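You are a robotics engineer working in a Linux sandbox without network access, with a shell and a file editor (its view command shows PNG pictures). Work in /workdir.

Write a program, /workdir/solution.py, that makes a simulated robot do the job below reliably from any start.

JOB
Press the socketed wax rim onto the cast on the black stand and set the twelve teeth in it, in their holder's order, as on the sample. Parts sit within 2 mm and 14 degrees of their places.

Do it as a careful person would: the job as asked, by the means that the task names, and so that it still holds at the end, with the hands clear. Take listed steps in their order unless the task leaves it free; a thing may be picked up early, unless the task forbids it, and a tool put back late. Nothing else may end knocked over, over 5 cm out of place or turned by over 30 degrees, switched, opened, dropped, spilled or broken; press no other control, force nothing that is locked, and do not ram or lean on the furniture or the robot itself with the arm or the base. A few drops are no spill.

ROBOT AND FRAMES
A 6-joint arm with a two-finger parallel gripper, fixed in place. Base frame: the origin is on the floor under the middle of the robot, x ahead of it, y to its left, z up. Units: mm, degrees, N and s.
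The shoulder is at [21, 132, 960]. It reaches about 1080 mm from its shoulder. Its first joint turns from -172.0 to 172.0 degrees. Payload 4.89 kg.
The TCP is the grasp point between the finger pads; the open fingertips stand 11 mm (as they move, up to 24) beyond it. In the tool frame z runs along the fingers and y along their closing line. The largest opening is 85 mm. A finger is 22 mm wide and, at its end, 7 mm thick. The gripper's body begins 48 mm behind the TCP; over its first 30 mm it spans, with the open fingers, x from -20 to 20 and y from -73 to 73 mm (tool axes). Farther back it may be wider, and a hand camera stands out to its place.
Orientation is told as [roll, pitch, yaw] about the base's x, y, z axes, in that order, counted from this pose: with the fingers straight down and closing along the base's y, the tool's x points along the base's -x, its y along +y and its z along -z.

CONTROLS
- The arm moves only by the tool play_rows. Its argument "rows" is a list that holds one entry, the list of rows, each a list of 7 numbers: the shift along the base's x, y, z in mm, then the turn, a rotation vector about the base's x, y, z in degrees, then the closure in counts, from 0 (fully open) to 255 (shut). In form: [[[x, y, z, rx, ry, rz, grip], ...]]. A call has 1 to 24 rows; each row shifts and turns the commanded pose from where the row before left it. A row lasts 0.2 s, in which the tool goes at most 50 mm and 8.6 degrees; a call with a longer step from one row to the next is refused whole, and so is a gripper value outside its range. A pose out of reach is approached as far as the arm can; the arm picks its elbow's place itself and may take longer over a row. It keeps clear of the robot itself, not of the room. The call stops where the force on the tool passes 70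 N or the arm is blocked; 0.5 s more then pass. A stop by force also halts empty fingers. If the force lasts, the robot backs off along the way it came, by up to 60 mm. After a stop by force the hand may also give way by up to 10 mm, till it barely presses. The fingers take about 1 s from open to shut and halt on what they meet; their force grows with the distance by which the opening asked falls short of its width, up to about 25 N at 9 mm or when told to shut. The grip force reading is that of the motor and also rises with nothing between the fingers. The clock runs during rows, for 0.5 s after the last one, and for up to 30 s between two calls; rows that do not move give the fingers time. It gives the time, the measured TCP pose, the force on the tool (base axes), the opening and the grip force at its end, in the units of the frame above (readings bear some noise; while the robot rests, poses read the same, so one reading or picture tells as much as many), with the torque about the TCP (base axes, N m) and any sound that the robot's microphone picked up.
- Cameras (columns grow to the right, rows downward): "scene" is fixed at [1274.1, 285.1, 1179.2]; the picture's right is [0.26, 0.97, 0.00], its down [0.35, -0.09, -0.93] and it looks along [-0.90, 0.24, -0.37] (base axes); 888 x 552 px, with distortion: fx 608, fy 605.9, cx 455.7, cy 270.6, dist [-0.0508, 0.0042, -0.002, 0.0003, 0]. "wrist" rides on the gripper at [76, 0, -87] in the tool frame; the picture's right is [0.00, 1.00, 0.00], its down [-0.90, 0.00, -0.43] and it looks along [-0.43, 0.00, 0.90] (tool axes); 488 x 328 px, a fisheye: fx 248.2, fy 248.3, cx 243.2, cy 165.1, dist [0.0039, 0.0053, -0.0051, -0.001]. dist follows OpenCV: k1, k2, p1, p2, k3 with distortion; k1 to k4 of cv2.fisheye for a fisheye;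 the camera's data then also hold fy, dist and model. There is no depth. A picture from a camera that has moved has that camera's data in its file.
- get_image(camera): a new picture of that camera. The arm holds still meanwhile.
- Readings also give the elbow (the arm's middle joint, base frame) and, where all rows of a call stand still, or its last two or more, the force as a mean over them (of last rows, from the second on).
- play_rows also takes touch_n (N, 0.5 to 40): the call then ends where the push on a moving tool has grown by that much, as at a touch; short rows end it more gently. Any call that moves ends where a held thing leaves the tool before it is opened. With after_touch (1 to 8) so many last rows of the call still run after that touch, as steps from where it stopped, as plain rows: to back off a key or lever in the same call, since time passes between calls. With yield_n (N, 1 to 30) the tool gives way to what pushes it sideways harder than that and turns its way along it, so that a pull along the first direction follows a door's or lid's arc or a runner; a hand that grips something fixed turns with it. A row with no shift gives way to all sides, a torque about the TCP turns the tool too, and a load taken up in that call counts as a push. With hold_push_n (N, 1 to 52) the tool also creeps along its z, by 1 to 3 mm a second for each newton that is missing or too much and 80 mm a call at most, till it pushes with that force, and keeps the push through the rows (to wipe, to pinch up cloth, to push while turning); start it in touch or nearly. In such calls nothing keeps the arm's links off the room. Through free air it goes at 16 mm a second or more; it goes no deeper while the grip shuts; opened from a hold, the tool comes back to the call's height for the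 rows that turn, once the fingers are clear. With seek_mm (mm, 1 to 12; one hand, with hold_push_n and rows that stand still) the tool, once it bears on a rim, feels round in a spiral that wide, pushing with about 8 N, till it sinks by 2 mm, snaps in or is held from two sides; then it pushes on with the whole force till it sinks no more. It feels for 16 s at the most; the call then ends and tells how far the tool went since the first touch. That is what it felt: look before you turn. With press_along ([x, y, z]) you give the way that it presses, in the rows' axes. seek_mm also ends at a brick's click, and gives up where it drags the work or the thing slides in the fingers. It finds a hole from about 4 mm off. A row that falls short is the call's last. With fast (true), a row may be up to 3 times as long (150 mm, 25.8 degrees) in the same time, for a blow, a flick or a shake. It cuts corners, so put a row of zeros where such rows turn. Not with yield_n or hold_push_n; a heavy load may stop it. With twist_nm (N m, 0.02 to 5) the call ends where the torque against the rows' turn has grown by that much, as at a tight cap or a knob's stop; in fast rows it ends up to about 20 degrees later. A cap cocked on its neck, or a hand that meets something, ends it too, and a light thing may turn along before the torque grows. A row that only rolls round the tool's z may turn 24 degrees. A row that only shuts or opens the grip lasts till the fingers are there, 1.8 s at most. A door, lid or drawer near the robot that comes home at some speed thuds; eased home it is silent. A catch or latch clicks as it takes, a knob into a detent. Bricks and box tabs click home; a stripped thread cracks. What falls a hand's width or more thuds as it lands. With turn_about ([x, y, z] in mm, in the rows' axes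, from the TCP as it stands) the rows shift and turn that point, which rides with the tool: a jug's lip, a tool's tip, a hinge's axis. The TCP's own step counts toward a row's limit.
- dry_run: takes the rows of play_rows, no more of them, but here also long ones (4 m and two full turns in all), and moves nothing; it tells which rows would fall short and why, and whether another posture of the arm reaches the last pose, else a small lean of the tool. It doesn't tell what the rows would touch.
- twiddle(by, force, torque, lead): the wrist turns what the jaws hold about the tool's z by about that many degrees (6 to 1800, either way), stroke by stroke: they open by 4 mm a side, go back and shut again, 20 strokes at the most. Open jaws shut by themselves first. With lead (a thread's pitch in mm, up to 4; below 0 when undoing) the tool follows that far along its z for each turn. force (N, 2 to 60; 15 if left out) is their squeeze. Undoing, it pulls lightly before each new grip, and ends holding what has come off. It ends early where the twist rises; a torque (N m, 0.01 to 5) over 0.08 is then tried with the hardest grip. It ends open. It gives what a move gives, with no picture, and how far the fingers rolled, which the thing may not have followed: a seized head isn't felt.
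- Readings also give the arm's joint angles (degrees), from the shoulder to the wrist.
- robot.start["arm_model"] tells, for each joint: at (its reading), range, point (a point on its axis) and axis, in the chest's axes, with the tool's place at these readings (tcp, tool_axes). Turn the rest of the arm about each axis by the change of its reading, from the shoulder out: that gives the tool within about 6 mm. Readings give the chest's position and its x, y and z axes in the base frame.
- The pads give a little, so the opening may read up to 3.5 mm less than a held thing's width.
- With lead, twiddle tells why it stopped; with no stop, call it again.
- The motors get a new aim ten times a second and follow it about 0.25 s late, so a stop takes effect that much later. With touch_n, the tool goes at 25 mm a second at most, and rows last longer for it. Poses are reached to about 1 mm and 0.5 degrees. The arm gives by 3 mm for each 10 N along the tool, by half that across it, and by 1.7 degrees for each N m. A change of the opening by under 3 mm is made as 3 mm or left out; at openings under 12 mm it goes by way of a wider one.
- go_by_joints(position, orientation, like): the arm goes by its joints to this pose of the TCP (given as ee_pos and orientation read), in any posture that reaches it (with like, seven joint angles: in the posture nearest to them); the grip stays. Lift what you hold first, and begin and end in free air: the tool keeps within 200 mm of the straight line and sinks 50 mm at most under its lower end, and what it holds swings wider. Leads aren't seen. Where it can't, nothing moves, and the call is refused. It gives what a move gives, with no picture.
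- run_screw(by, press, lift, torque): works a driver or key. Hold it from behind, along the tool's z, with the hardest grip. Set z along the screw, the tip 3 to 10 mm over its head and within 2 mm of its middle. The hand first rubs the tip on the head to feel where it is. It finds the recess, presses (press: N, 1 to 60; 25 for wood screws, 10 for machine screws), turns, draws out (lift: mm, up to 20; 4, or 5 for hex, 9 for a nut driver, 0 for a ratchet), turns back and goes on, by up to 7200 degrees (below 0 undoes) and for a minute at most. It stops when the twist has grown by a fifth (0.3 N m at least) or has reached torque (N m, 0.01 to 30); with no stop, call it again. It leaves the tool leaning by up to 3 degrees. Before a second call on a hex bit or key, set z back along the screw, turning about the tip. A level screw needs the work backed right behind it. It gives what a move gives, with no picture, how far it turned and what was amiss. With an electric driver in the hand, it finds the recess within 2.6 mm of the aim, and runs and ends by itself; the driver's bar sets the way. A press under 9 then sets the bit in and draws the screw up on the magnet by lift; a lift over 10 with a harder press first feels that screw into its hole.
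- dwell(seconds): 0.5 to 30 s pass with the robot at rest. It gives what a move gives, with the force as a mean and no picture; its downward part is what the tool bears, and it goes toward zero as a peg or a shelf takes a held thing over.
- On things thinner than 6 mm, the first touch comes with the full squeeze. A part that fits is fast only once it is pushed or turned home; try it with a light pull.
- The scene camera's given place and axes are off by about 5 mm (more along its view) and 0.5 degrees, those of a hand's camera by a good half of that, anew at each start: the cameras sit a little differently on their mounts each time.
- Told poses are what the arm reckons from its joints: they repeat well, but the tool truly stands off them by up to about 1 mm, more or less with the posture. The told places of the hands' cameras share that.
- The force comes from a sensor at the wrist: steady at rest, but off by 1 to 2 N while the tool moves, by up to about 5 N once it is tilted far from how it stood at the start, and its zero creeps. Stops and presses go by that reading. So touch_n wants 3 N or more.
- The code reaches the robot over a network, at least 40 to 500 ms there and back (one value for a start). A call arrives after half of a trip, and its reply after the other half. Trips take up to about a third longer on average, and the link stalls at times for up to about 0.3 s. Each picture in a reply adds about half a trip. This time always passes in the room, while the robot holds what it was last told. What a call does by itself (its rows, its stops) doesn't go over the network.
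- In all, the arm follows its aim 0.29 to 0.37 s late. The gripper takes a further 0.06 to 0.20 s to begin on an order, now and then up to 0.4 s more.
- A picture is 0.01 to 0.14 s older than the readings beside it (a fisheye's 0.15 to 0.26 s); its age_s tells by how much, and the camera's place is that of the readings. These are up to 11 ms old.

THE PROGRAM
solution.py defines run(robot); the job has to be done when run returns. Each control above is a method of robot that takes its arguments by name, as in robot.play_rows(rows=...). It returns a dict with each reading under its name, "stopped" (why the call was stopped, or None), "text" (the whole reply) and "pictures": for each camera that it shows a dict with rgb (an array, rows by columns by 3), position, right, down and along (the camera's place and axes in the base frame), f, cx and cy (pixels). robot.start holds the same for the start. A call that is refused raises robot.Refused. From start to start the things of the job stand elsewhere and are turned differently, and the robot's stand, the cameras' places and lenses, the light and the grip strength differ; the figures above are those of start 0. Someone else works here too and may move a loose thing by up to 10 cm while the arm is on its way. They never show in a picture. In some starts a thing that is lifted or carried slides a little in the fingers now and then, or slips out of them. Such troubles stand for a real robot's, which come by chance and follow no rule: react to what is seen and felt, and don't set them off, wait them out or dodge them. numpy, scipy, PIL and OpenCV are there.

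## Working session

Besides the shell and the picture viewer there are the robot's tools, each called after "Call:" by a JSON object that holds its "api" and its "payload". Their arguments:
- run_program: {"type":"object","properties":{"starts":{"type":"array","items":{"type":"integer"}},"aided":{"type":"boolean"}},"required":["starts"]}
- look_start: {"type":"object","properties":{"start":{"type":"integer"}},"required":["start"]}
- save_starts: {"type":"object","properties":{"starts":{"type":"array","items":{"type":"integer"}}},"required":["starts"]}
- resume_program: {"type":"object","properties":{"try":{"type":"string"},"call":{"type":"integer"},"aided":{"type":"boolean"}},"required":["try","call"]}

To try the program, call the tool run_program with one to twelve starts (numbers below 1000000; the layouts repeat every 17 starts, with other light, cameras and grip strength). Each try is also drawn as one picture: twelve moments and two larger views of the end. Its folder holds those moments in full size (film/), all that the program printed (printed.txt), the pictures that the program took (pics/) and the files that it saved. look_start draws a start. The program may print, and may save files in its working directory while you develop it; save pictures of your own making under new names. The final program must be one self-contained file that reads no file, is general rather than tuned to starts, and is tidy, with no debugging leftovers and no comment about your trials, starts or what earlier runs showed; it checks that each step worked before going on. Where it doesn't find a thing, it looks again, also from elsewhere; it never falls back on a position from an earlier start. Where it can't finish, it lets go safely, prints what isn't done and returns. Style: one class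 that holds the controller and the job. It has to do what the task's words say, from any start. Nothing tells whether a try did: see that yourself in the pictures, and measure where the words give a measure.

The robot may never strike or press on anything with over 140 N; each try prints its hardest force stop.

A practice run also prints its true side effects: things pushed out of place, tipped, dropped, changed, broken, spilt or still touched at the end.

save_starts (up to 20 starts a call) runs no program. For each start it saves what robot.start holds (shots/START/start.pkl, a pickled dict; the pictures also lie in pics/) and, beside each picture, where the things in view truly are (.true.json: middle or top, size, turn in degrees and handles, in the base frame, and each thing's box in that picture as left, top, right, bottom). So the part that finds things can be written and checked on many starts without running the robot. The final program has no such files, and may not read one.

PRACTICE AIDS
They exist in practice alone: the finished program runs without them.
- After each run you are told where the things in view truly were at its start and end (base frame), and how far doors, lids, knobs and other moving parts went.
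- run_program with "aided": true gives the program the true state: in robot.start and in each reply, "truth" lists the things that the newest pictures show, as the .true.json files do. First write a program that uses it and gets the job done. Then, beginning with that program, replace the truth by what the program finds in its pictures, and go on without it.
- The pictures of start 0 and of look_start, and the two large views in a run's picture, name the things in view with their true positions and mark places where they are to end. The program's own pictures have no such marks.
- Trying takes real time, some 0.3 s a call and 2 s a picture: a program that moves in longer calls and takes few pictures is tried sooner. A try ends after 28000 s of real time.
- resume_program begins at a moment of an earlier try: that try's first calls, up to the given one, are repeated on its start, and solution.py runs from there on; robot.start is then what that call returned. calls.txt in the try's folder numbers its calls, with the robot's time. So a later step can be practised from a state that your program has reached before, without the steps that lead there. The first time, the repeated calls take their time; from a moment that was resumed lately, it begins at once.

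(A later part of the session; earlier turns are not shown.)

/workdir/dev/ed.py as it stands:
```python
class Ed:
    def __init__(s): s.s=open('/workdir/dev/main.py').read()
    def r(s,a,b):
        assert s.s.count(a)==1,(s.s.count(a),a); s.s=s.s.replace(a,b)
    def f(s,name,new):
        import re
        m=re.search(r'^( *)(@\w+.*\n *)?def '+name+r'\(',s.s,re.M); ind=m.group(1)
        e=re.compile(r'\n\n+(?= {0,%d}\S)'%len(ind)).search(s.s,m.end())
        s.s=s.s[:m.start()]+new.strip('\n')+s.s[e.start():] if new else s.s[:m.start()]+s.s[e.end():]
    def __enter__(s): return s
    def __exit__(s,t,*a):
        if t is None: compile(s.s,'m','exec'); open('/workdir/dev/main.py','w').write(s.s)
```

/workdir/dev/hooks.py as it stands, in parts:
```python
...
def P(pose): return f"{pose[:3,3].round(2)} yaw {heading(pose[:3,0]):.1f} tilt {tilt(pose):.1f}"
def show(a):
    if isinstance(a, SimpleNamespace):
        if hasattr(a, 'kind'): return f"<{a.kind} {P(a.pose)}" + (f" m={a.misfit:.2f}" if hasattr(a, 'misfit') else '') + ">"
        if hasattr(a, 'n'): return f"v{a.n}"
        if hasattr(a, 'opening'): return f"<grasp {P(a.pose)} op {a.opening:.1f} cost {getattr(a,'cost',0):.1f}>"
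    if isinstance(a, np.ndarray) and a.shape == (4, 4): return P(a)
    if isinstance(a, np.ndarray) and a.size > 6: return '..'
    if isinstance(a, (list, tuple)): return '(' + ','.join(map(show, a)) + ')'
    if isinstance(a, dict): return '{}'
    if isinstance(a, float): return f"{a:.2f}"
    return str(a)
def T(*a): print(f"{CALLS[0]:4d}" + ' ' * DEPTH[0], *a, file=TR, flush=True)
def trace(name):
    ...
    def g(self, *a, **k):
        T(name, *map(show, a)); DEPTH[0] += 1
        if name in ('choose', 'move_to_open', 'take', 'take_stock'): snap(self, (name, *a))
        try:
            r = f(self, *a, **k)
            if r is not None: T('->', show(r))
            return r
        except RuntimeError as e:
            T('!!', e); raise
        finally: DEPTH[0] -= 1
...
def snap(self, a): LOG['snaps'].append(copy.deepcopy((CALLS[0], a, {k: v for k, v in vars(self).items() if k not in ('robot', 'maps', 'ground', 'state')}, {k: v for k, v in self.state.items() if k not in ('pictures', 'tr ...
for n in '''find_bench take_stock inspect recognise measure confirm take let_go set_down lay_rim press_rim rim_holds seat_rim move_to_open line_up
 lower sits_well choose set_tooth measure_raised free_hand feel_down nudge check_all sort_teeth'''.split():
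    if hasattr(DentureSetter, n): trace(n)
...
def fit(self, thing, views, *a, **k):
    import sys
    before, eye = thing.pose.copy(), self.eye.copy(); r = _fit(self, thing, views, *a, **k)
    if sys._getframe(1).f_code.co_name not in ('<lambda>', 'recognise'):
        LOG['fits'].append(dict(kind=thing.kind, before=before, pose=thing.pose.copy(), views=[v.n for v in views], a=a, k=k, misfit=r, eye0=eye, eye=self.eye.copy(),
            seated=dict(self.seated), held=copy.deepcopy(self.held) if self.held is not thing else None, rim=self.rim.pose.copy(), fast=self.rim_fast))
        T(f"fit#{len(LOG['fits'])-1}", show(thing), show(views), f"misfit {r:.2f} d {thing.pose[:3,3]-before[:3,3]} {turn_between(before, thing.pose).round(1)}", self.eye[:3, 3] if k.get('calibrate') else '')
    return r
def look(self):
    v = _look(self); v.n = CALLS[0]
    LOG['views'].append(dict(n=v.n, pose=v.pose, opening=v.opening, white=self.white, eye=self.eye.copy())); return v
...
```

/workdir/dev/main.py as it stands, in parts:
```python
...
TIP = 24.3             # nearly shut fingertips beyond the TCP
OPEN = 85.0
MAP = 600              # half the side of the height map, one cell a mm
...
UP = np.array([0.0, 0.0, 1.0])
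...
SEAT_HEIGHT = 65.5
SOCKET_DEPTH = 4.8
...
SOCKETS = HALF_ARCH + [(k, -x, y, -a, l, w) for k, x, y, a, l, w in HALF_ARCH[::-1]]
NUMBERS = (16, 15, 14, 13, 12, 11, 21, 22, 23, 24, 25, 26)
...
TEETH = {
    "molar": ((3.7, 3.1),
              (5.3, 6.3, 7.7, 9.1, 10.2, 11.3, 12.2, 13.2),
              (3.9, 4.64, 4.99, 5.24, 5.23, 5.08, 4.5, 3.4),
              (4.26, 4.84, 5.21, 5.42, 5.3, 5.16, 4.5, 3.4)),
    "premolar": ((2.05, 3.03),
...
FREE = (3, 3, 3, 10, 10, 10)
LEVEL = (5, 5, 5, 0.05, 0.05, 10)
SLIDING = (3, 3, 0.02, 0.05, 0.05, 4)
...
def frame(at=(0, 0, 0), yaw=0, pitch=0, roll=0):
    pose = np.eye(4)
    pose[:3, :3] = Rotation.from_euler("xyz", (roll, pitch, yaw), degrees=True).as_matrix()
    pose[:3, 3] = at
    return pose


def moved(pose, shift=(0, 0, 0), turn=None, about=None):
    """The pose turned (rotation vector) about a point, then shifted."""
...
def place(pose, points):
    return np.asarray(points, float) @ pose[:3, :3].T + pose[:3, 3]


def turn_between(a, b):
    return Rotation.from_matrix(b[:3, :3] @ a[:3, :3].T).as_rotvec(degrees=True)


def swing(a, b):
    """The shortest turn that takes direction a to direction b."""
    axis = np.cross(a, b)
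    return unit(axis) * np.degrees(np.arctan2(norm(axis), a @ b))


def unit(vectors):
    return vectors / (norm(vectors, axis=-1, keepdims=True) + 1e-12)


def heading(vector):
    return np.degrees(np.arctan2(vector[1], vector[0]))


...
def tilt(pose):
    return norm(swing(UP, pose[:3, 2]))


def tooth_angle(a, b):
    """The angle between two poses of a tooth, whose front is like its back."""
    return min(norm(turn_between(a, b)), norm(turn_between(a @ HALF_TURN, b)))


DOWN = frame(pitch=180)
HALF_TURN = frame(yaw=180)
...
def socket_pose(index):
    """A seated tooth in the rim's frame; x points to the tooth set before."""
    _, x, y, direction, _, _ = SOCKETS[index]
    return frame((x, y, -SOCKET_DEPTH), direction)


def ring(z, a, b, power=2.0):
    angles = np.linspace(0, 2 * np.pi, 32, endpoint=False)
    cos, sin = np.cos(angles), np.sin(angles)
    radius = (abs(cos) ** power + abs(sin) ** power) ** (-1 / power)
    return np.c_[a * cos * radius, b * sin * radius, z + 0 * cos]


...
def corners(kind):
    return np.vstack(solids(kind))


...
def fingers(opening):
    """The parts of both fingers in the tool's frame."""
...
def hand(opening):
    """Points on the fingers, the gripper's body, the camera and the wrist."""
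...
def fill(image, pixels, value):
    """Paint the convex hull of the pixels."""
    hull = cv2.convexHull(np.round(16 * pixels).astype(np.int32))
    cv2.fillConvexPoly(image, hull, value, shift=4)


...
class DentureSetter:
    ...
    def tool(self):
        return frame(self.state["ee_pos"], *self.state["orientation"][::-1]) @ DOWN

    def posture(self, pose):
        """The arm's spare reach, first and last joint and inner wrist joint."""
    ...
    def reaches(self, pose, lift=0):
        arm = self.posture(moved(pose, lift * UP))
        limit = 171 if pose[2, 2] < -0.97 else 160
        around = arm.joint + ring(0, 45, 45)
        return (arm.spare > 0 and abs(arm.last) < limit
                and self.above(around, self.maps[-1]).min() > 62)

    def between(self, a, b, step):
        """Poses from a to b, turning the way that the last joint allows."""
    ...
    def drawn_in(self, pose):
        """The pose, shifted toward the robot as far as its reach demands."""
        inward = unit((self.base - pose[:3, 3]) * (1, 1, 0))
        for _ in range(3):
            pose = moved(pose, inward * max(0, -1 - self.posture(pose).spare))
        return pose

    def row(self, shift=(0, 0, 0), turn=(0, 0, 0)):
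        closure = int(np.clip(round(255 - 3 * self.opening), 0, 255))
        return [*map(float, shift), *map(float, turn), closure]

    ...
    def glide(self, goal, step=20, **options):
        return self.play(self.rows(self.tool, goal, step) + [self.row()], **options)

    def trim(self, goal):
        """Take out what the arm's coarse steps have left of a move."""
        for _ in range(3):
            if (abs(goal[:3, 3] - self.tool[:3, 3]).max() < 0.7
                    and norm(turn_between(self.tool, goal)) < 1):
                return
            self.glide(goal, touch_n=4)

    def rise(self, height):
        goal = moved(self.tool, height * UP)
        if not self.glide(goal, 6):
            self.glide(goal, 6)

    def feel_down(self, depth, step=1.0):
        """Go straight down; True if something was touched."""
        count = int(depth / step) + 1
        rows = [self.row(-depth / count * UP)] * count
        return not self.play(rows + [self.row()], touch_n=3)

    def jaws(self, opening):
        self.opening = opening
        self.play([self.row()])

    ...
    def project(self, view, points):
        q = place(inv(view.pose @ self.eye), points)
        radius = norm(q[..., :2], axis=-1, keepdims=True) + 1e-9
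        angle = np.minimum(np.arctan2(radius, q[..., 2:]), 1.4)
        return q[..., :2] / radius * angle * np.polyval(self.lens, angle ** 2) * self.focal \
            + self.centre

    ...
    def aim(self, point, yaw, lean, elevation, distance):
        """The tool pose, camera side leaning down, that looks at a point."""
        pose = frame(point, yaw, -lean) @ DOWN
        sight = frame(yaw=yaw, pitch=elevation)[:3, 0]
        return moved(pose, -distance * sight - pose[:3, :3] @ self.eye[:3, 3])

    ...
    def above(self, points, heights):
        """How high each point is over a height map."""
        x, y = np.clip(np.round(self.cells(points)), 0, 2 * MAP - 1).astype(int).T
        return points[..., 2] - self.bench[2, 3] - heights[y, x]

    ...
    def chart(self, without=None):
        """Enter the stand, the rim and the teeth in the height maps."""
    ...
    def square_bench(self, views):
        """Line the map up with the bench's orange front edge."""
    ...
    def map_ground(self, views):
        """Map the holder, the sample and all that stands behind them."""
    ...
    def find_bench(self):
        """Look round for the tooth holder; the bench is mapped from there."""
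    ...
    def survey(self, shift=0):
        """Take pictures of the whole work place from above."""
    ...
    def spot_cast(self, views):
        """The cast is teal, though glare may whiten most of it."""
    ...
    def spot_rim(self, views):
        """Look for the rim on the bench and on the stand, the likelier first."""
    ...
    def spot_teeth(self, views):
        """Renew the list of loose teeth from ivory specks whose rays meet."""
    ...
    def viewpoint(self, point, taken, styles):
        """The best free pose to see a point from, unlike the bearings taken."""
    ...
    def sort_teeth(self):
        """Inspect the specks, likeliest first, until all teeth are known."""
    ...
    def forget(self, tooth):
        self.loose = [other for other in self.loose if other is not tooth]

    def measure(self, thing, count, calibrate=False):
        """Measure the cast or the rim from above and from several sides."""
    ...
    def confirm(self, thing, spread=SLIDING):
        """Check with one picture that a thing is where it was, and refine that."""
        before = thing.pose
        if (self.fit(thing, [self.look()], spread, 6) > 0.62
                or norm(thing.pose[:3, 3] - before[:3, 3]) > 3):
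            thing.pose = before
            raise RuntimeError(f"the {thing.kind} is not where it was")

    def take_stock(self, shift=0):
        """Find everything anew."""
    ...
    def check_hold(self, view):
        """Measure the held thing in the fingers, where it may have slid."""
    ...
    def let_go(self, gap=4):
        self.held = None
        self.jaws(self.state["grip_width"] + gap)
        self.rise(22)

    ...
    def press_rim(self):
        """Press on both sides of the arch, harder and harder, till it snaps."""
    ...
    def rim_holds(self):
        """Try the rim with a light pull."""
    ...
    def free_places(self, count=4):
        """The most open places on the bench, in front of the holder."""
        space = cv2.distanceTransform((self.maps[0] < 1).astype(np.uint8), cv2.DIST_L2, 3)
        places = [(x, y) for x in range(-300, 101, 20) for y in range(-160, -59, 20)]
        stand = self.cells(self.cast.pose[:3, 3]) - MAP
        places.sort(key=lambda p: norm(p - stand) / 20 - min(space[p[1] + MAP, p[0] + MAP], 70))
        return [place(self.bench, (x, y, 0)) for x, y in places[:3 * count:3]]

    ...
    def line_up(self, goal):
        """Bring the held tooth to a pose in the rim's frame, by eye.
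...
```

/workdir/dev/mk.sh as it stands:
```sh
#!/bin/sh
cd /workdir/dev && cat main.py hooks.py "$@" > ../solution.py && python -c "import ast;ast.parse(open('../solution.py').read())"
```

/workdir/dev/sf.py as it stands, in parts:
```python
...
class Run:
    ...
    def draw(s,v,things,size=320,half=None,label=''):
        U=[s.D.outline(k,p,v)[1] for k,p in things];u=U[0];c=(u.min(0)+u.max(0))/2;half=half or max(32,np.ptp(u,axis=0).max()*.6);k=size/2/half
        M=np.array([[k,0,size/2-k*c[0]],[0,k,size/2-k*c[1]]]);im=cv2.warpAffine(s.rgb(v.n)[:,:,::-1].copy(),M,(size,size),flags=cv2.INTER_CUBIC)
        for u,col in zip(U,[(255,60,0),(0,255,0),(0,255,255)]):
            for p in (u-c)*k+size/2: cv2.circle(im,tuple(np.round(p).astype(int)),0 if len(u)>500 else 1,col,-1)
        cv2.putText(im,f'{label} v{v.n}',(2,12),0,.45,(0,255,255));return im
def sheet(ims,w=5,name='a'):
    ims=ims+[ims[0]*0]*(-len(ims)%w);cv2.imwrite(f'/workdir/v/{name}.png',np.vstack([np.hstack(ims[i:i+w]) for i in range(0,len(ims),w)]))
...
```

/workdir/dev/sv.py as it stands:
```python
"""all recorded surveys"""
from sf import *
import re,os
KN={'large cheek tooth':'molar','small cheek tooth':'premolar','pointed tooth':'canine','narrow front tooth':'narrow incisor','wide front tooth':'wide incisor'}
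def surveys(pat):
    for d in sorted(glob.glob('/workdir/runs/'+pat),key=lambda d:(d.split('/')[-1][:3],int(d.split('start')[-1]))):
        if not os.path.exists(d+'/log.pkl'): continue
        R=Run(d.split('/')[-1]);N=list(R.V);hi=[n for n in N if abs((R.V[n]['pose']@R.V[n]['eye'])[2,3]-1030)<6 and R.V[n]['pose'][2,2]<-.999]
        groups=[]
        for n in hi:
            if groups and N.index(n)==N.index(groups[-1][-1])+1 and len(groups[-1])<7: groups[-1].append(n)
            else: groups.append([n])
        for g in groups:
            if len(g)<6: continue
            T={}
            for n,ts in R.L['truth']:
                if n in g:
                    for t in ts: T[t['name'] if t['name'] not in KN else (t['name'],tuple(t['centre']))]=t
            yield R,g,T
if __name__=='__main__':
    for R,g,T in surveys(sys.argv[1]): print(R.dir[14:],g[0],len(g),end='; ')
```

```bash
cd /workdir/dev; cat > e9.py <<'EOF'
from ed import Ed
with Ed() as e:
    e.r("self.holder = self.cast = self.rim = self.busy = None","self.holder = self.cast = self.rim = None")
    e.r("self.calibrated = self.rim_laid = self.rim_fast = False","self.calibrated = self.sure = self.rim_laid = self.rim_fast = False")
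    e.f('travel','''
    def travel(self, goal, opening=OPEN):
        """Go up, over everything on the way, and gently down to the goal."""
        goal = self.drawn_in(goal)
        opening = self.opening if self.held else opening
        for _ in range(3):
            here = self.tool
            far = norm(goal[:2, 3] - here[:2, 3]) > 60
            heights = np.maximum(self.maps[-1], TALLEST if far else 15)
            level = 12 + max(pose[2, 3] - self.room(pose, width, heights)
                             for pose in [here] + self.between(here, goal, 10)
                             for width in (self.opening, opening))
            a, b = (self.drawn_in(moved(pose, max(0, level - pose[2, 3]) * UP))
                    for pose in (here, goal))
            rows = self.rows(here, a, 25)
            self.opening = opening
            self.play(rows + [self.row()] + self.rows(a, b, 40) + [self.row()])
            if norm(self.state["ft_force"]) > 15:
                break
            if norm(b[:3, 3] - self.tool[:3, 3]) < 10 and norm(turn_between(self.tool, b)) < 3:
                if level > goal[2, 3] + 1:
                    self.glide(goal, touch_n=5)
                if norm(goal[:3, 3] - self.tool[:3, 3]) < 3:
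                    return
                break
        raise RuntimeError("the arm did not get to its goal")
''')
    e.r('''MARGINS = (''','''TALLEST = 78           # the stand with the rim and the teeth
MARGINS = (''')
    e.f('room','''
    def room(self, pose, opening, heights):
        """How far the hand, with what it holds, is above a height map."""
        points = hand(round(opening))
        if self.held:
            points = np.vstack([points, place(self.hold, corners(self.held.kind))])
        return self.above(place(pose, points), heights).min()
''')
    e.r("if self.rim and self.rim is not without:","if self.rim and self.rim is not without and self.rim is not self.held:")
    e.r('''        last = self.posture(self.tool).last
''','''        last = self.posture(self.tool).last
        opening = self.opening if self.held else OPEN
''')
    e.r("self.room(pose, OPEN, self.maps[-1]) > 9","self.room(pose, opening, self.maps[-1]) > 9")
    e.r('''        raise RuntimeError("there is no free place to look from")

    def look_at(self, point, taken, styles=((42, 45, 75), (40, 48, 100), (25, 60, 125), (0, 80, 165))):
        yaw, pose = self.viewpoint(point, taken, styles)
        taken.append(yaw)
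        self.travel(pose, OPEN)
''','''        return None

    def look_at(self, point, taken, styles=CLOSE):
        found = self.viewpoint(point, taken, styles)
        if not found:
            raise RuntimeError("there is no free place to look from")
        taken.append(found[0])
        self.travel(found[1])
''')
    e.r('''# How far a fit may move''','''# Ways to look at a thing, best first: the tool's lean, the elevation, the distance.
CLOSE = ((42, 45, 75), (40, 48, 100), (25, 60, 125), (0, 80, 165))
ASLANT = ((35, 46, 95), (25, 56, 125), (0, 80, 175))
OVERHEAD = ((0, 82, 140), (0, 82, 175), (15, 68, 160))

# How far a fit may move''')
    e.r("self.travel(self.aim(spot, yaw, 0, 90, 250), OPEN)","self.travel(self.aim(spot, yaw, 0, 90, 250))")
    e.r("taken, ((0, 82, 140), (0, 82, 175), (15, 68, 160)))]","taken, OVERHEAD)]")
    e.r("taken, ((35, 46, 95), (25, 56, 125), (0, 80, 175))))","taken, ASLANT))")
    e.r('''        for count in range(1, 7):
            views.append''','''        for count in range(1, 7):
            if not self.viewpoint(point, taken, CLOSE):
                break
            views.append''')
    e.r('''        if self.fit(thing, views, LEVEL, 24, calibrate=calibrate) > 0.55:
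            raise RuntimeError(f"the {thing.kind} could not be measured")
''','''        eye = self.eye
        misfit = self.fit(thing, views, LEVEL, 24, calibrate=calibrate)
        if thing is self.rim and not self.rim_laid and misfit > 0.3:
            self.fit(thing, views, FREE, 8)
            misfit = self.fit(thing, views, FREE, 4)
        if misfit > 0.55:
            self.eye = eye
            raise RuntimeError(f"the {thing.kind} could not be measured")
        self.calibrated |= calibrate
''')
    i=e.s.index('    def take_stock');j=e.s.index('    def check_hold')
    e.s=e.s[:i]+'''    def take_stock(self, shift):
        """Find everything anew."""
        views = self.survey(shift)
        if self.holder is None:
            self.square_bench(views)
        self.map_ground(views)
        in_hand = self.held and self.held is self.rim
        if not in_hand:
            self.rim = self.spot_rim(views)
        if not in_hand and self.on_stand(self.rim):
            self.follow_rim()
            self.measure(self.rim, 3)
            self.follow_rim()
        else:
            if self.rim_fast:
                raise RuntimeError("the rim was not found on the stand")
            self.rim_laid = False
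            self.cast = self.spot_cast(views)
            self.measure(self.cast, 5, calibrate=not self.calibrated)
            self.bench[2, 3] = self.cast.pose[2, 3]
            if not in_hand:
                self.rim = self.spot_rim(views)
        self.map_ground(views)
        self.spot_teeth(views)
        self.chart()

    def on_stand(self, thing):
        return thing.pose[2, 3] > self.bench[2, 3] + 33

    def follow_rim(self):
        """The cast cannot be seen under the rim, so its place is the rim's."""
        under = frame((*self.rim.pose[:2, 3], self.bench[2, 3]), heading(self.rim.pose[:3, 0]))
        self.cast = SimpleNamespace(kind="cast", pose=under)

    # ----------------------------------------------------------- handling

    def take(self, thing, grasp):
        """Pick a thing up, and see how it sits in the fingers."""
        self.forget(thing)
        relative = inv(thing.pose) @ grasp.pose
        self.travel(moved(grasp.pose, 20 * UP), grasp.opening)
        self.confirm(thing, SLIDING if thing is self.rim else (*SLIDING[:5], 0.5))
        goal = thing.pose @ relative
        self.trim(moved(goal, 14 * UP))
        if self.glide(moved(goal, 2 * UP), 3, touch_n=3):
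            self.trim(moved(goal, 2 * UP))
            self.feel_down(self.tool[2, 3] - goal[2, 3] + (4 if grasp.low else 0))
        if self.tool[2, 3] > goal[2, 3] + 1.8:
            raise RuntimeError(f"the fingers met something beside the {thing.kind}")
        self.jaws(grasp.widths[0] - (3.4 if thing is self.rim else 4.2))
        if not grasp.widths[0] - 1.3 < self.state["grip_width"] < grasp.widths[1] + 1.5:
            self.let_go()
            raise RuntimeError(f"the {thing.kind} was not gripped as planned")
        self.held, self.hold = thing, inv(self.tool) @ thing.pose
        self.hold[1, 3] -= (inv(self.tool) @ goal)[1, 3]
        self.first_hold = self.hold
        self.rise(20)
        if grasp.square:
            self.check_hold(self.look())

'''+e.s[j:]
    i=e.s.index('    def set_down');j=e.s.index('    # ------------------------------------------------------------ the rim')
    e.s=e.s[:i]+'''    def free_places(self):
        """The most open places on the bench, in front of the holder."""
        space = cv2.distanceTransform((self.maps[0] < 1).astype(np.uint8), cv2.DIST_L2, 3)
        stand = self.cells(self.cast.pose[:3, 3])
        cells = np.array(list(product(range(-280, 101, 10), range(-170, -59, 10)))) + MAP
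        places = []
        for cell in sorted(cells, key=lambda c: norm(c - stand) / 20 - min(space[c[1], c[0]], 70)):
            if all(norm(cell - other) > 50 for other in places):
                places.append(cell)
        return [place(self.bench, (*(cell - MAP), 0)) for cell in places[:4]]

    def resting_places(self, thing, tool):
        """Poses of a thing put down in the open, and of the tool that holds it."""
        level = moved(thing.pose, turn=swing(thing.pose[:3, 2], UP) * (tilt(thing.pose) < 45))
        for spot, yaw in product(self.free_places(), sorted(range(-150, 181, 30), key=abs)):
            pose = moved(level, turn=yaw * UP)
            points = place(pose, corners(thing.kind))
            pose = moved(pose, spot - (*points[:, :2].mean(0), points[:, 2].min()))
            holding = pose @ inv(thing.pose) @ tool
            if self.reaches(holding, 22):
                yield pose, holding

    def set_down(self, pose):
        """Put the held thing down; a tooth is then to be inspected again."""
        self.travel(moved(pose @ inv(self.hold), 12 * UP))
        if not self.feel_down(22) or self.held.pose[2, 3] > pose[2, 3] + 7:
            raise RuntimeError(f"the {self.held.kind} could not be put down")
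        if self.held is not self.rim:
            self.loose.append(self.speck(self.middle(self.held)))
        self.let_go(6)

    def put_aside(self):
        self.chart()
        places = list(self.resting_places(self.held, self.tool))
        if not places:
            raise RuntimeError(f"there is no free place for the {self.held.kind}")
        self.set_down(max(places, key=lambda poses: min(
            -1, self.room(poses[1], self.opening + 10, self.maps[-1])))[0])

'''+e.s[j:]
    e.r('''                teeth.append(known[0] if known else
                             SimpleNamespace(kind=None, pose=frame(point - 8 * UP)))''','''                teeth.append(known[0] if known else self.speck(point))''')
    e.r('''    @staticmethod
    def middle(tooth):''','''    @staticmethod
    def speck(point):
        """What may be a tooth, and has yet to be inspected."""
        return SimpleNamespace(kind=None, pose=frame(point - 8 * UP))

    @staticmethod
    def middle(tooth):''')
    e.r("return SimpleNamespace(pose=pose, opening=20, width=12, low=False)","return SimpleNamespace(pose=pose, opening=20, widths=(12, 12), low=False, square=True)")
    e.f('lay_rim','''
    def lay_rim(self):
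        """Lay the rim on the ridge; from a wrong place on the stand it is first taken off."""
        self.measure(self.rim, 3)
        self.chart(without=self.rim)
        if self.on_stand(self.rim):
            self.take(self.rim, self.rim_grasp(self.rim.pose))
            self.put_aside()
            raise RuntimeError("the rim had to be taken off the stand")
        self.take(self.rim, self.rim_grasp(self.seat))
        goal = self.seat @ inv(self.hold)
        self.travel(moved(goal, 35 * UP - 70 * goal[:3, 0]))
        self.confirm(self.cast)
        self.travel(moved(self.seat @ inv(self.hold), 20 * UP))
        self.check_hold(self.look())
        self.trim(moved(self.seat @ inv(self.hold), 11 * UP))
        self.snapped = False
        if not self.feel_down(15) or self.rim.pose[2, 3] > self.seat[2, 3] + 5:
            raise RuntimeError("the rim did not come down on the ridge")
        self.let_go(7)
        self.rim_laid = True
        self.measure(self.rim, 2)
        if (norm(self.rim.pose[:3, 3] - self.seat[:3, 3]) > 4
                or norm(turn_between(self.rim.pose, self.seat)) > 7):
            self.rim_laid = self.snapped
            raise RuntimeError("the rim does not lie on the ridge")
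''')
    e.r('''    def rim_grasp(self, seat):''','''    @property
    def seat(self):
        return moved(self.cast.pose, SEAT_HEIGHT * UP)

    def rim_grasp(self, seat):''')
    e.r("self.jaws(grasp.width - 3.4)","self.jaws(grasp.widths[0] - 3.4)")
    e.f('seat_rim','''
    def seat_rim(self):
        if not self.rim_laid:
            self.lay_rim()
        self.press_rim()
        self.measure(self.rim, 7, calibrate=True)
        self.chart(without=self.rim)
        if not self.snapped and not self.rim_holds():
            self.rim_laid = False
            raise RuntimeError("the rim did not go home")
        self.rim_fast = True
        self.bench[2, 3] = self.rim.pose[2, 3] - SEAT_HEIGHT
        self.follow_rim()
''')
    i=e.s.index('    def grasp(self');j=e.s.index('    def line_up')
    e.s=e.s[:i]+'''    def grasp(self, tooth, bearing, offset, slant=0, lean=0, height=9.5):
        """A grip that closes along a bearing at a height of the tooth, if there is room.

        The offset is the tooth's place along the pads' end; the slant turns
        the tool about the closing line and the lean tips it toward the robot.
        """
        standing = tilt(tooth.pose) < 45
        closing = frame(yaw=bearing)[:3, 0]
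        spans = [place(tooth.pose, corners(tooth.kind)) @ frame(yaw=bearing + skew)[:3, 0]
                 for skew in range(-36, 37, 6)]
        width, least = np.ptp(spans[6]), min(map(np.ptp, spans))
        contact = place(tooth.pose, height * UP)
        contact += closing * (spans[6].min() + width / 2 - contact @ closing)
        depth, shallowest = (3.3, -0.8) if standing else (4.5, 1.3)
        pose = frame(contact - depth * UP, bearing - 90, slant) @ DOWN @ frame((-offset, 0, -TIP))
        if standing and tilt(tooth.pose) > 3:
            pose = moved(pose, turn=swing(UP, tooth.pose[:3, 2]), about=contact)
        pose = moved(pose, turn=lean * unit(np.cross(contact - self.base, UP)), about=contact)
        if not self.reaches(pose, 22):
            return None
        options = []
        for (risk, heights), gap in product(zip((3, 1, 0), self.maps), (7, 4)):
            lift = max(0, 0.3 - self.room(pose, width + gap, heights))
            if depth - lift >= shallowest:
                options.append(SimpleNamespace(
                    pose=moved(pose, lift * UP), opening=width + gap, widths=(least, width),
                    low=not standing and lift > 0, square=True,
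                    cost=risk + (gap < 7) + 1.5 * lift + lean / 2))
        return min(options, key=lambda option: option.cost, default=None)

    def plan_setting(self, tooth, index):
        """Grip a standing tooth so that the pads overhang empty sockets only."""
        options = []
        for side, offset in product((1, -1), (8.3, -8.3)):
            grasp = self.grasp(tooth, heading(side * tooth.pose[:3, 1]), offset)
            goal = socket_pose(index) @ (HALF_TURN if side * offset > 0 else np.eye(4))
            if grasp and self.reaches(self.rim.pose @ goal @ inv(tooth.pose) @ grasp.pose, 20):
                options.append(SimpleNamespace(tooth=tooth, grasp=grasp, goal=goal, inserts=True,
                                               cost=grasp.cost + 2.5 * (offset < 0)))
        return min(options, key=lambda option: option.cost, default=None)

    def plan_raising(self, tooth, index):
        """Grip a lying tooth aslant with the pads' corners, so as to stand it up.

        The other corners then hang lowest, so the best place for it is the
        edge of the holder's base.
        """
        rests = [self.holder @ frame((x, -21, 8), yaw)
                 for x, yaw in product(np.linspace(-126, 126, 13), range(0, 360, 30))]
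        rests += [frame(spot, yaw) for spot, yaw in product(self.free_places(), range(0, 360, 30))]
        across = unit(np.cross(tooth.pose[:3, 2], UP))
        _, heights, *halves = TEETH[tooth.kind]
        halves = np.array(halves[int(abs(across @ tooth.pose[:3, 1]) > 0.7)])
        height = min(np.array(heights)[halves > 0.94 * halves.max()].max(), 11.3)
        options = []
        for side, slant in product((1, -1), (-44, -38, 44, 50, 56, 62)):
            grasp = self.grasp(tooth, heading(side * across), -11 * np.sign(slant), slant, 0, height)
            if not grasp or grasp.pose[:3, 2] @ tooth.pose[:3, 2] > 0:
                continue
            for goal in rests:
                pose = goal @ inv(tooth.pose) @ grasp.pose
                near, wide = (self.room(pose, grasp.widths[1] + 6, heights) for heights in self.maps[1:])
                if near > -2 and wide > -4 and self.reaches(pose, 22):
                    cost = grasp.cost + abs(slant - 48) / 20 - 2 * min(near - 1.5, 0) - min(wide - 3, 0) / 2
                    options.append(SimpleNamespace(tooth=tooth, grasp=grasp, goal=goal,
                                                   inserts=False, cost=20 + cost))
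        for option in sorted(options, key=lambda option: option.cost):
            there = SimpleNamespace(kind=tooth.kind, pose=option.goal)
            if self.above(place(option.goal, ring(0, 2, 2)), self.maps[-1]).min() > -1:
                setting = self.plan_setting(there, index)
                if setting and setting.cost < 2:
                    return option
        return None

    def plan(self, tooth, index):
        planner = self.plan_setting if tilt(tooth.pose) < 45 else self.plan_raising
        return planner(tooth, index)

    def plan_moving(self, tooth, index):
        """Carry a tooth that is hard to get at to a place where it is easy."""
        if tilt(tooth.pose) < 45:
            along = heading(tooth.pose[:3, 0])
            bearings = [(along + turn, turn % 90 > 0) for turn in range(0, 360, 30)]
        else:
            along = heading(tooth.pose[:3, 2])
            bearings = [(along + turn + skew, abs(skew) / 10 + 3 * (turn % 180 == 0))
                        for turn, skew in product(range(0, 360, 90), (0, 12, -12, 24, -24))
                        if turn % 180 or not skew]
        styles = [(offset, 0) for offset in (0, 5, -5, 9, -9)]
        styles += [(-11 * np.sign(slant), slant) for slant in (20, -20, 40, -40)]
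        grasps = []
        for (bearing, cost), (offset, slant), lean in product(bearings, styles, (0, 5, 12, 22)):
            grasp = self.grasp(tooth, bearing, offset, slant, lean, 8.7)
            if grasp:
                grasp.cost += cost + abs(offset - 3) / 10 + abs(slant) / 20
                grasp.square = False
                grasps.append(grasp)
        for grasp in sorted(grasps, key=lambda grasp: grasp.cost)[:4]:
            for goal, pose in self.resting_places(tooth, grasp.pose):
                if (self.room(pose, grasp.opening, self.maps[-1]) > -2
                        and self.plan(SimpleNamespace(kind=tooth.kind, pose=goal), index)):
                    return SimpleNamespace(tooth=tooth, grasp=grasp, goal=goal, inserts=False,
                                           cost=40 + grasp.cost)
        return None

'''+e.s[j:]
    i=e.s.index('    def line_up');j=e.s.index('def run(robot)')
    e.s=e.s[:i]+'''    def line_up(self, goal):
        """Bring the held tooth to a pose in the rim's frame, by eye.

        The arm shifts in steps of about a mm, so the last bit is made by
        tipping the tool, which swings the peg by much less.
        """
        for _ in range(7):
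            view = self.look()
            self.check_hold(view)
            if self.fit(self.rim, [view], SLIDING, 6) > 0.6:
                raise RuntimeError("the rim is not where it was")
            peg, wanted = self.held.pose, self.rim.pose @ goal
            shift, turn = wanted[:3, 3] - peg[:3, 3], turn_between(peg, wanted)
            if norm(turn) > 3.5:
                self.glide(moved(self.tool, shift, turn, peg[:3, 3]), 4, touch_n=3)
            elif norm(shift[:2]) > 0.75 or abs(shift[2]) > 1:
                self.glide(moved(self.tool, shift), 4, touch_n=3)
            elif norm(shift[:2]) > 0.22:
                drop = self.tool[2, 3] - peg[2, 3]
                self.play([self.row(turn=np.degrees(np.cross(shift, UP) / drop)), self.row()])
            else:
                return

    def insert(self, goal):
        """Lower the held tooth to a pose in the rim's frame and let it go."""
        hover = moved(goal, (SOCKET_DEPTH + 2) * UP)
        self.travel(moved(self.rim.pose @ hover @ inv(self.hold), 13 * UP))
        for dx, dy in ((0, 0), (0, 0), (0.4, 0), (-0.4, 0), (0, 0.4), (0, -0.4), (0.9, 0), (-0.9, 0)):
            self.line_up(hover @ frame((dx, dy, 0)))
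            rim_top = self.rim.pose[2, 3]
            self.feel_down(self.held.pose[2, 3] - rim_top + SOCKET_DEPTH + 2.5, 0.7)
            if rim_top - self.held.pose[2, 3] > SOCKET_DEPTH - 2.5:
                self.let_go()
                return
            self.play([self.row(3 * UP), self.row()])
        raise RuntimeError(f"the {self.held.kind} did not go into its socket")

    def sits_well(self, tooth, index):
        seat = self.rim.pose @ socket_pose(index)
        return (tooth.kind == SOCKETS[index][0] and tooth_angle(tooth.pose, seat) < 11
                and norm(self.middle(tooth) - place(seat, 8 * UP)) < 1.5)

    def check_socket(self, tooth, index):
        """Look from two sides at a tooth that was let go in a socket."""
        self.chart()
        taken = []
        views = [self.look_at(place(tooth.pose, 12 * UP), taken) for _ in range(2)]
        if self.fit(self.rim, views, SLIDING, 6) > 0.6:
            raise RuntimeError("the rim is not where it was")
        tooth.pose = self.rim.pose @ socket_pose(index)
        if self.fit(tooth, views, (1, 1, 2, 4, 4, 3), 4) > 0.55:
            tooth = self.speck(self.middle(tooth))
        self.loose.append(tooth)

    def choose(self, index):
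        """The handiest plan to bring a tooth nearer to a socket."""
        kind = SOCKETS[index][0]
        teeth = [tooth for tooth in self.loose if tooth.kind == kind]
        teeth = [tooth for tooth in teeth if self.on_stand(tooth)] or teeth
        if not teeth:
            raise RuntimeError(f"no loose {kind} was found")
        in_the_way = [other for other in self.loose if any(
            0 < norm(self.middle(other) - self.middle(tooth)) < 35 for tooth in teeth)]
        for planner, group in ((self.plan, teeth), (self.plan_moving, teeth),
                               (self.plan_moving, in_the_way)):
            plans = []
            for tooth in group:
                self.chart(without=tooth)
                plans.append(planner(tooth, index))
            if any(plans):
                return min(filter(None, plans), key=lambda plan: plan.cost)
        raise RuntimeError(f"there is no room to grip the {kind}")

    def set_tooth(self, index):
        for _ in range(8):
            if any(tooth.kind is None for tooth in self.loose):
                self.sort_teeth()
            for tooth in self.loose:
                if self.sits_well(tooth, index):
                    self.seated[index] = inv(self.rim.pose) @ tooth.pose
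                    self.forget(tooth)
                    return
            plan = self.choose(index)
            self.chart(without=plan.tooth)
            self.take(plan.tooth, plan.grasp)
            if plan.inserts:
                self.insert(plan.goal)
                self.check_socket(plan.tooth, index)
            else:
                self.set_down(plan.goal)
        raise RuntimeError(f"the {SOCKETS[index][0]} does not sit in its socket")

    # ------------------------------------------------------------ the job

    def attempt(self, step, *arguments):
        """Run a step; after a mishap take stock and try it again."""
        for shift in (0, 0, 35, -35, 15, -15):
            try:
                if not self.sure:
                    self.take_stock(shift)
                    self.sure = True
                if self.held:
                    self.put_aside()
                step(*arguments)
                return True
            except (RuntimeError, self.robot.Refused) as trouble:
                print(f"Trouble: {trouble}.")
                self.sure = False
        return False

    def withdraw(self):
        self.chart()
        if self.held:
            self.put_aside()
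        spot = place(self.bench, (0, -150, 0))
        self.travel(self.aim(spot, heading(self.bench[:3, 1]), 0, 90, 280))

    def run(self):
        try:
            self.find_bench()
            if self.attempt(self.seat_rim):
                for index in range(len(SOCKETS)):
                    self.attempt(self.set_tooth, index)
            self.withdraw()
        except (RuntimeError, self.robot.Refused) as trouble:
            print(f"Gave up: {trouble}.")
        missing = [] if self.rim_fast else ["the rim"]
        missing += [f"tooth {n}" for i, n in enumerate(NUMBERS) if i not in self.seated]
        print("Not done: " + ", ".join(missing) if missing else "The rim and all teeth are set.")


'''+e.s[j:]
EOF
python e9.py
sed -i "s/if name in ('choose', 'move_to_open', 'take', 'take_stock')/if name in ('choose', 'take', 'take_stock')/; s/ lower sits_well choose set_tooth measure_raised free_hand/ insert check_socket choose set_tooth put_aside/" hooks.py
python - <<'EOF'
s=open('hooks.py').read()
s=s.replace("        if hasattr(a, 'n'):","        if hasattr(a, 'inserts'): return f\"<plan {show(a.tooth)} cost {a.cost:.1f} goal {P(a.goal)}>\"\n        if hasattr(a, 'n'):")
s=s.replace("""f"<grasp {P(a.pose)} op""","""f"<grasp {P(a.pose@DOWN)} op""")
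open('hooks.py','w').write(s)
EOF
cat > t9.py <<'EOF'
"""planner dry run on recorded scenes"""
from sv import *
import time
def play(D,verbose=True):
    out=[]
    for index in range(12):
        for k in range(6):
            t=time.time()
            try: p=D.choose(index)
            except RuntimeError as e:
                out.append(f'{index}:!!{e}');bad=[x for x in D.loose if x.kind==SOCKETS[index][0]];out.append(str([((D.cells(D.middle(x))-MAP).round(),round(tilt(x.pose))) for x in bad]));break
            D.chart(without=p.tooth)
            if p.inserts:
                if p.cost>0: out.append(f'{index}:set{p.cost:.1f}')
                D.seated[index]=p.goal;D.forget(p.tooth);break
            q=p.goal@inv(p.tooth.pose)@p.grasp.pose
            out.append(f"{index}:{'raise' if p.cost<40 else 'move'}{p.cost%20:.1f}(sl{tilt(p.grasp.pose@DOWN):.0f}/{tilt(q@DOWN):.0f} at{(D.cells(p.goal[:3,3])-MAP).round().astype(int)} room{D.room(q,p.grasp.opening,D.maps[1]):.1f} {time.time()-t:.0f}s)")
            p.tooth.pose=p.goal
    return out
def scene(s):
    R=Run(f'01[78]_start{s}');n,a=R.snap(-1);D=R.D;e=D.eye;w=D.white;g=list(R.V)[1:8];V=[R.view(n) for n in g];D.eye=e;D.map_ground(V);return D
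if __name__=='__main__':
  for s in range(17):
    if s not in (5,6,10): print(s,*play(scene(s)),flush=True)
EOF
python t9.py
```

```text
0 5:move2.2(sl0/0 at[-228  -63] room0.0 1s) 5:raise5.5(sl50/45 at[-130  -22] room1.8 0s) 6:move5.1(sl0/0 at[-229  -60] room0.2 1s) 6:raise6.5(sl50/46 at[-130  -22] room1.7 0s) 7:set2.5 8:set2.1 11:move2.8(sl5/5 at[-220  -60] room3.8 0s)
1 4:set1.0 6:!!there is no room to grip the wide incisor [(array([168., -44.]), 95)] 7:move3.5(sl0/0 at[-204  -97] room0.2 1s) 7:raise6.6(sl56/45 at[-128  -20] room3.9 0s)
2 7:move5.4(sl0/0 at[-223 -163] room0.2 1s) 7:raise4.9(sl62/32 at[  1 -22] room2.7 0s) 8:move1.8(sl20/20 at[-220 -170] room5.4 0s)
3 6:set1.0 7:move3.2(sl0/0 at[-133 -166] room0.3 1s) 7:raise17.3(sl56/45 at[-126  -26] room0.1 0s)
4 0:set2.5 1:set2.5 7:move3.8(sl0/0 at[-196  -55] room0.4 1s) 7:raise10.2(sl56/44 at[-121  -17] room0.2 0s) 9:set2.8 10:!!there is no room to grip the premolar [(array([-86., -29.]), 80)]
7 2:set2.5 6:raise4.3(sl62/33 at[-124  -21] room5.5 0s) 7:!!there is no room to grip the narrow incisor [(array([ 19., -72.]), 96)] 9:set2.6 10:set2.7 11:set2.5
8 1:set2.5 2:set2.5 3:set2.5 7:move3.0(sl0/0 at[-236 -165] room0.2 1s) 7:raise4.4(sl62/34 at[-123  -11] room5.4 0s) 11:!!no loose molar was found []
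9 7:move5.2(sl0/0 at[-133 -153] room0.3 1s) 7:raise3.0(sl62/27 at[-124  -25] room6.2 0s) 10:set1.0
11 6:set3.0 7:move3.6(sl0/0 at[-252  -60] room0.5 1s) 7:raise5.2(sl62/33 at[-122  -19] room2.4 0s) 8:move0.2(sl0/0 at[-260  -60] room5.3 0s) 9:move0.2(sl0/0 at[  30 -170] room5.3 1s) 10:move1.6(sl0/0 at[  30 -170] room5.3 0s) 11:set2.0
12 1:set2.5 2:set2.5 7:move3.0(sl0/0 at[-212  -58] room0.2 1s) 7:raise5.2(sl62/38 at[-126  -22] room4.8 0s) 10:set2.8
13 6:set1.0 7:move4.7(sl0/0 at[-259  -78] room0.4 1s) 7:raise5.7(sl56/40 at[-127  -23] room4.5 0s) 10:set2.0
14 6:move3.2(sl0/0 at[-274  -54] room0.4 1s) 6:raise3.7(sl62/33 at[-125  -18] room5.6 0s) 7:move0.2(sl0/0 at[-280  -60] room5.4 16s) 7:!!there is no room to grip the narrow incisor [(array([163., -11.]), 100)]
15 6:move1.2(sl0/0 at[-210  -60] room5.3 0s) 7:move3.4(sl0/0 at[-202  -61] room0.5 2s) 7:raise4.3(sl62/34 at[-130  -28] room5.4 0s)
16 2:set2.5 3:set2.5 7:move3.1(sl0/0 at[ -86 -107] room0.3 1s) 7:raise6.5(sl50/46 at[-132  -22] room1.7 0s) 8:move5.6(sl0/0 at[-87 -92] room0.6 1s) 8:raise8.9(sl44/41 at[-132  -22] room1.7 0s)
```

```bash
cd /workdir/dev; cat > t10.py <<'EOF'
from t9 import *
ims=[]
for s,upto,kind in ((1,6,'wide incisor'),(4,10,'premolar'),(7,7,'narrow incisor'),(14,7,'narrow incisor')):
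    D=scene(s)
    t=[x for x in D.loose if x.kind==kind and tilt(x.pose)>45][0];D.chart(without=t)
    G=[];og=D.grasp
    def g(tooth,*a):
        r=og(tooth,*a)
        if tooth is t and r: G.append((r,a))
        return r
    D.grasp=g;p=D.plan_moving(t,upto);print(s,len(G),p and p.cost,t.pose[:3,3],D.bench[2,3],place(t.pose,corners(kind))[:,2].min())
    for r,a in sorted(G,key=lambda x:x[0].cost)[:2]:
        print('  ',np.round(a),r.cost,[round(D.room(q,r.opening,D.maps[-1]),1) for _,q in D.resting_places(t,r.pose)][:12])
    im=cv2.applyColorMap(np.clip(D.maps[0][350:750,280:920]*4,0,255).astype(np.uint8),cv2.COLORMAP_JET)
    fill(im,D.cells(place(t.pose,corners(kind)))-(280,350),(255,255,255));ims.append(im)
sheet(ims,2)
EOF
python t10.py
```

```text
1 54 None [715.15 364.87 783.3 ] 779.429419340576 779.3103098986205
   [447.   9.   0.   0.   9.] 4.414002748807093 [np.float64(0.4), np.float64(0.4), np.float64(0.4), np.float64(0.4), np.float64(0.4), np.float64(0.4), np.float64(0.4), np.float64(0.4), np.float64(0.4), np.float64(0.4), np.float64(0.4), np.float64(0.4)]
   [267.  -9.   0.   0.   9.] 5.014002748807092 [np.float64(0.4), np.float64(0.4), np.float64(0.4), np.float64(0.4), np.float64(0.4), np.float64(0.4), np.float64(0.4), np.float64(0.4), np.float64(0.4), np.float64(0.4), np.float64(0.4), np.float64(0.4)]
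4 0 None [610.81 620.29 781.89] 779.766335541003 779.8617027929714
7 66 None [758.4  428.75 783.52] 780.0808931284278 779.8127411343414
   [164.   5.   0.   0.   9.] 3.6723301525064698 [np.float64(0.6), np.float64(0.6), np.float64(0.6), np.float64(0.6), np.float64(0.6), np.float64(0.6), np.float64(0.6), np.float64(0.6), np.float64(0.6), np.float64(0.6), np.float64(0.6), np.float64(0.6)]
   [-16.   0.   0.   0.   9.] 3.7723301525064694 [np.float64(0.6), np.float64(0.6), np.float64(0.6), np.float64(0.6), np.float64(0.6), np.float64(0.6), np.float64(0.6), np.float64(0.6), np.float64(0.6), np.float64(0.6), np.float64(0.6), np.float64(0.6)]
14 9 None [788.79 329.95 783.45] 779.2979755241842 779.0845306054132
   [16.  9.  0.  0.  9.] 8.07874515733522 [np.float64(0.5), np.float64(0.5), np.float64(0.5), np.float64(0.5), np.float64(0.5), np.float64(0.5), np.float64(0.5), np.float64(0.5), np.float64(0.5), np.float64(0.5), np.float64(0.5), np.float64(0.5)]
   [196.  -9.   0.   0.   9.] 8.67874515733522 [np.float64(0.5), np.float64(0.5), np.float64(0.5), np.float64(0.5), np.float64(0.5), np.float64(0.5), np.float64(0.5), np.float64(0.5), np.float64(0.5), np.float64(0.5), np.float64(0.5), np.float64(0.5)]
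```

View /workdir/v/a.png

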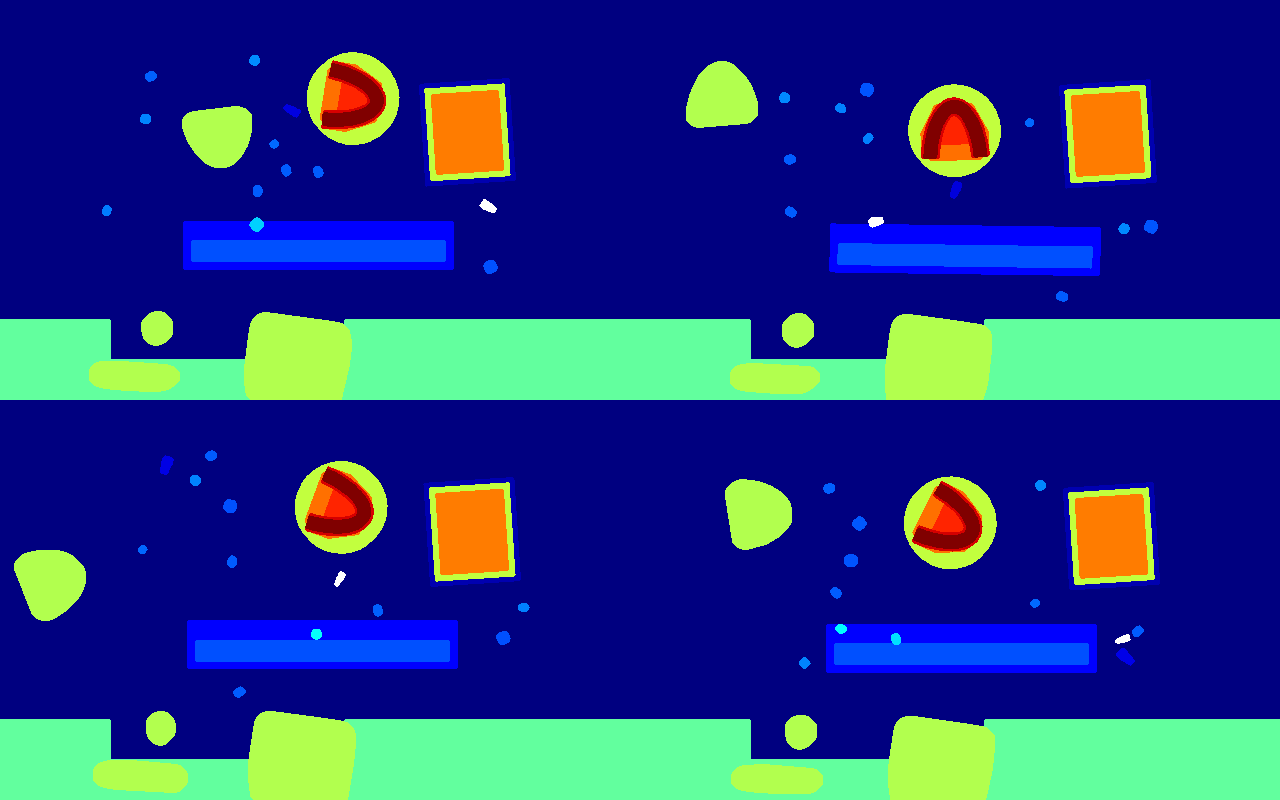

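```bash
cd /workdir/dev; python - <<'EOF'
from ed import Ed
with Ed() as e:
    e.r("if setting and setting.cost < 2:","if setting and setting.grasp.cost < 2:")
s=open('t9.py').read()
s=s.replace("D.eye=e;D.map_ground(V);return D","D.eye=e;r=D.rim;D.rim_laid=False;D.rim=D.spot_rim(V);D.map_ground(V);D.rim=r;D.R=R;D.V=V;return D")
open('t9.py','w').write(s)
EOF
cat > t10.py <<'EOF'
from t9 import *
for s in (0,1,2,3,4,7,8,9,11,12,13,14,15,16):
    D=scene(s);T={t['name']:t for n,ts in D.R.L['truth'] if n<20 for t in ts};h=T['tooth holder']
    q=inv(frame(h['centre'],h['yaw']))@D.holder;print(s,q[:3,3].round(1),round(heading(q[:3,0]),2),h['yaw'])
    if s==4:
        t=[x for x in D.loose if x.kind=='premolar' and tilt(x.pose)>45][0];R=D.R
        N=[n for n,v in R.V.items() if norm((v['pose']@v['eye'])[:3,3]-t.pose[:3,3])<110 and norm(D.project(SimpleNamespace(pose=v['pose']),t.pose[:3,3])-(243,60))<50]
        sheet([R.draw(R.view(n),[(t.kind,t.pose)],400,60) for n in N[:3]],3)
EOF
python t10.py
```

```text
0 [ 1.4  3.3 -6. ] 0.02 -45.0
1 [ 0.4  4.3 -6.6] -0.02 -45.0
2 [ 0.4  3.5 -5.9] -0.0 -45.0
3 [-0.6  4.6 -6. ] 0.16 -45.0
4 [-1.4  3.7 -6.2] -0.06 -44.0
7 [-0.3  4.3 -5.9] -0.0 -45.0
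8 [ 0.2  5.3 -5.9] -0.38 -42.0
9 [-0.1  3.7 -6.4] 0.0 -45.0
11 [ 0.4  4.5 -5.9] -0.0 -45.0
12 [-0.1  3.6 -5.7] -0.0 -45.0
13 [ 2.   4.1 -6.1] -0.0 -45.0
14 [ 0.4  3.4 -6.7] -0.14 -45.0
15 [ 0.9  4.1 -6.2] -0.0 -45.0
16 [-1.   4.8 -5.8] -0.0 -45.0
```

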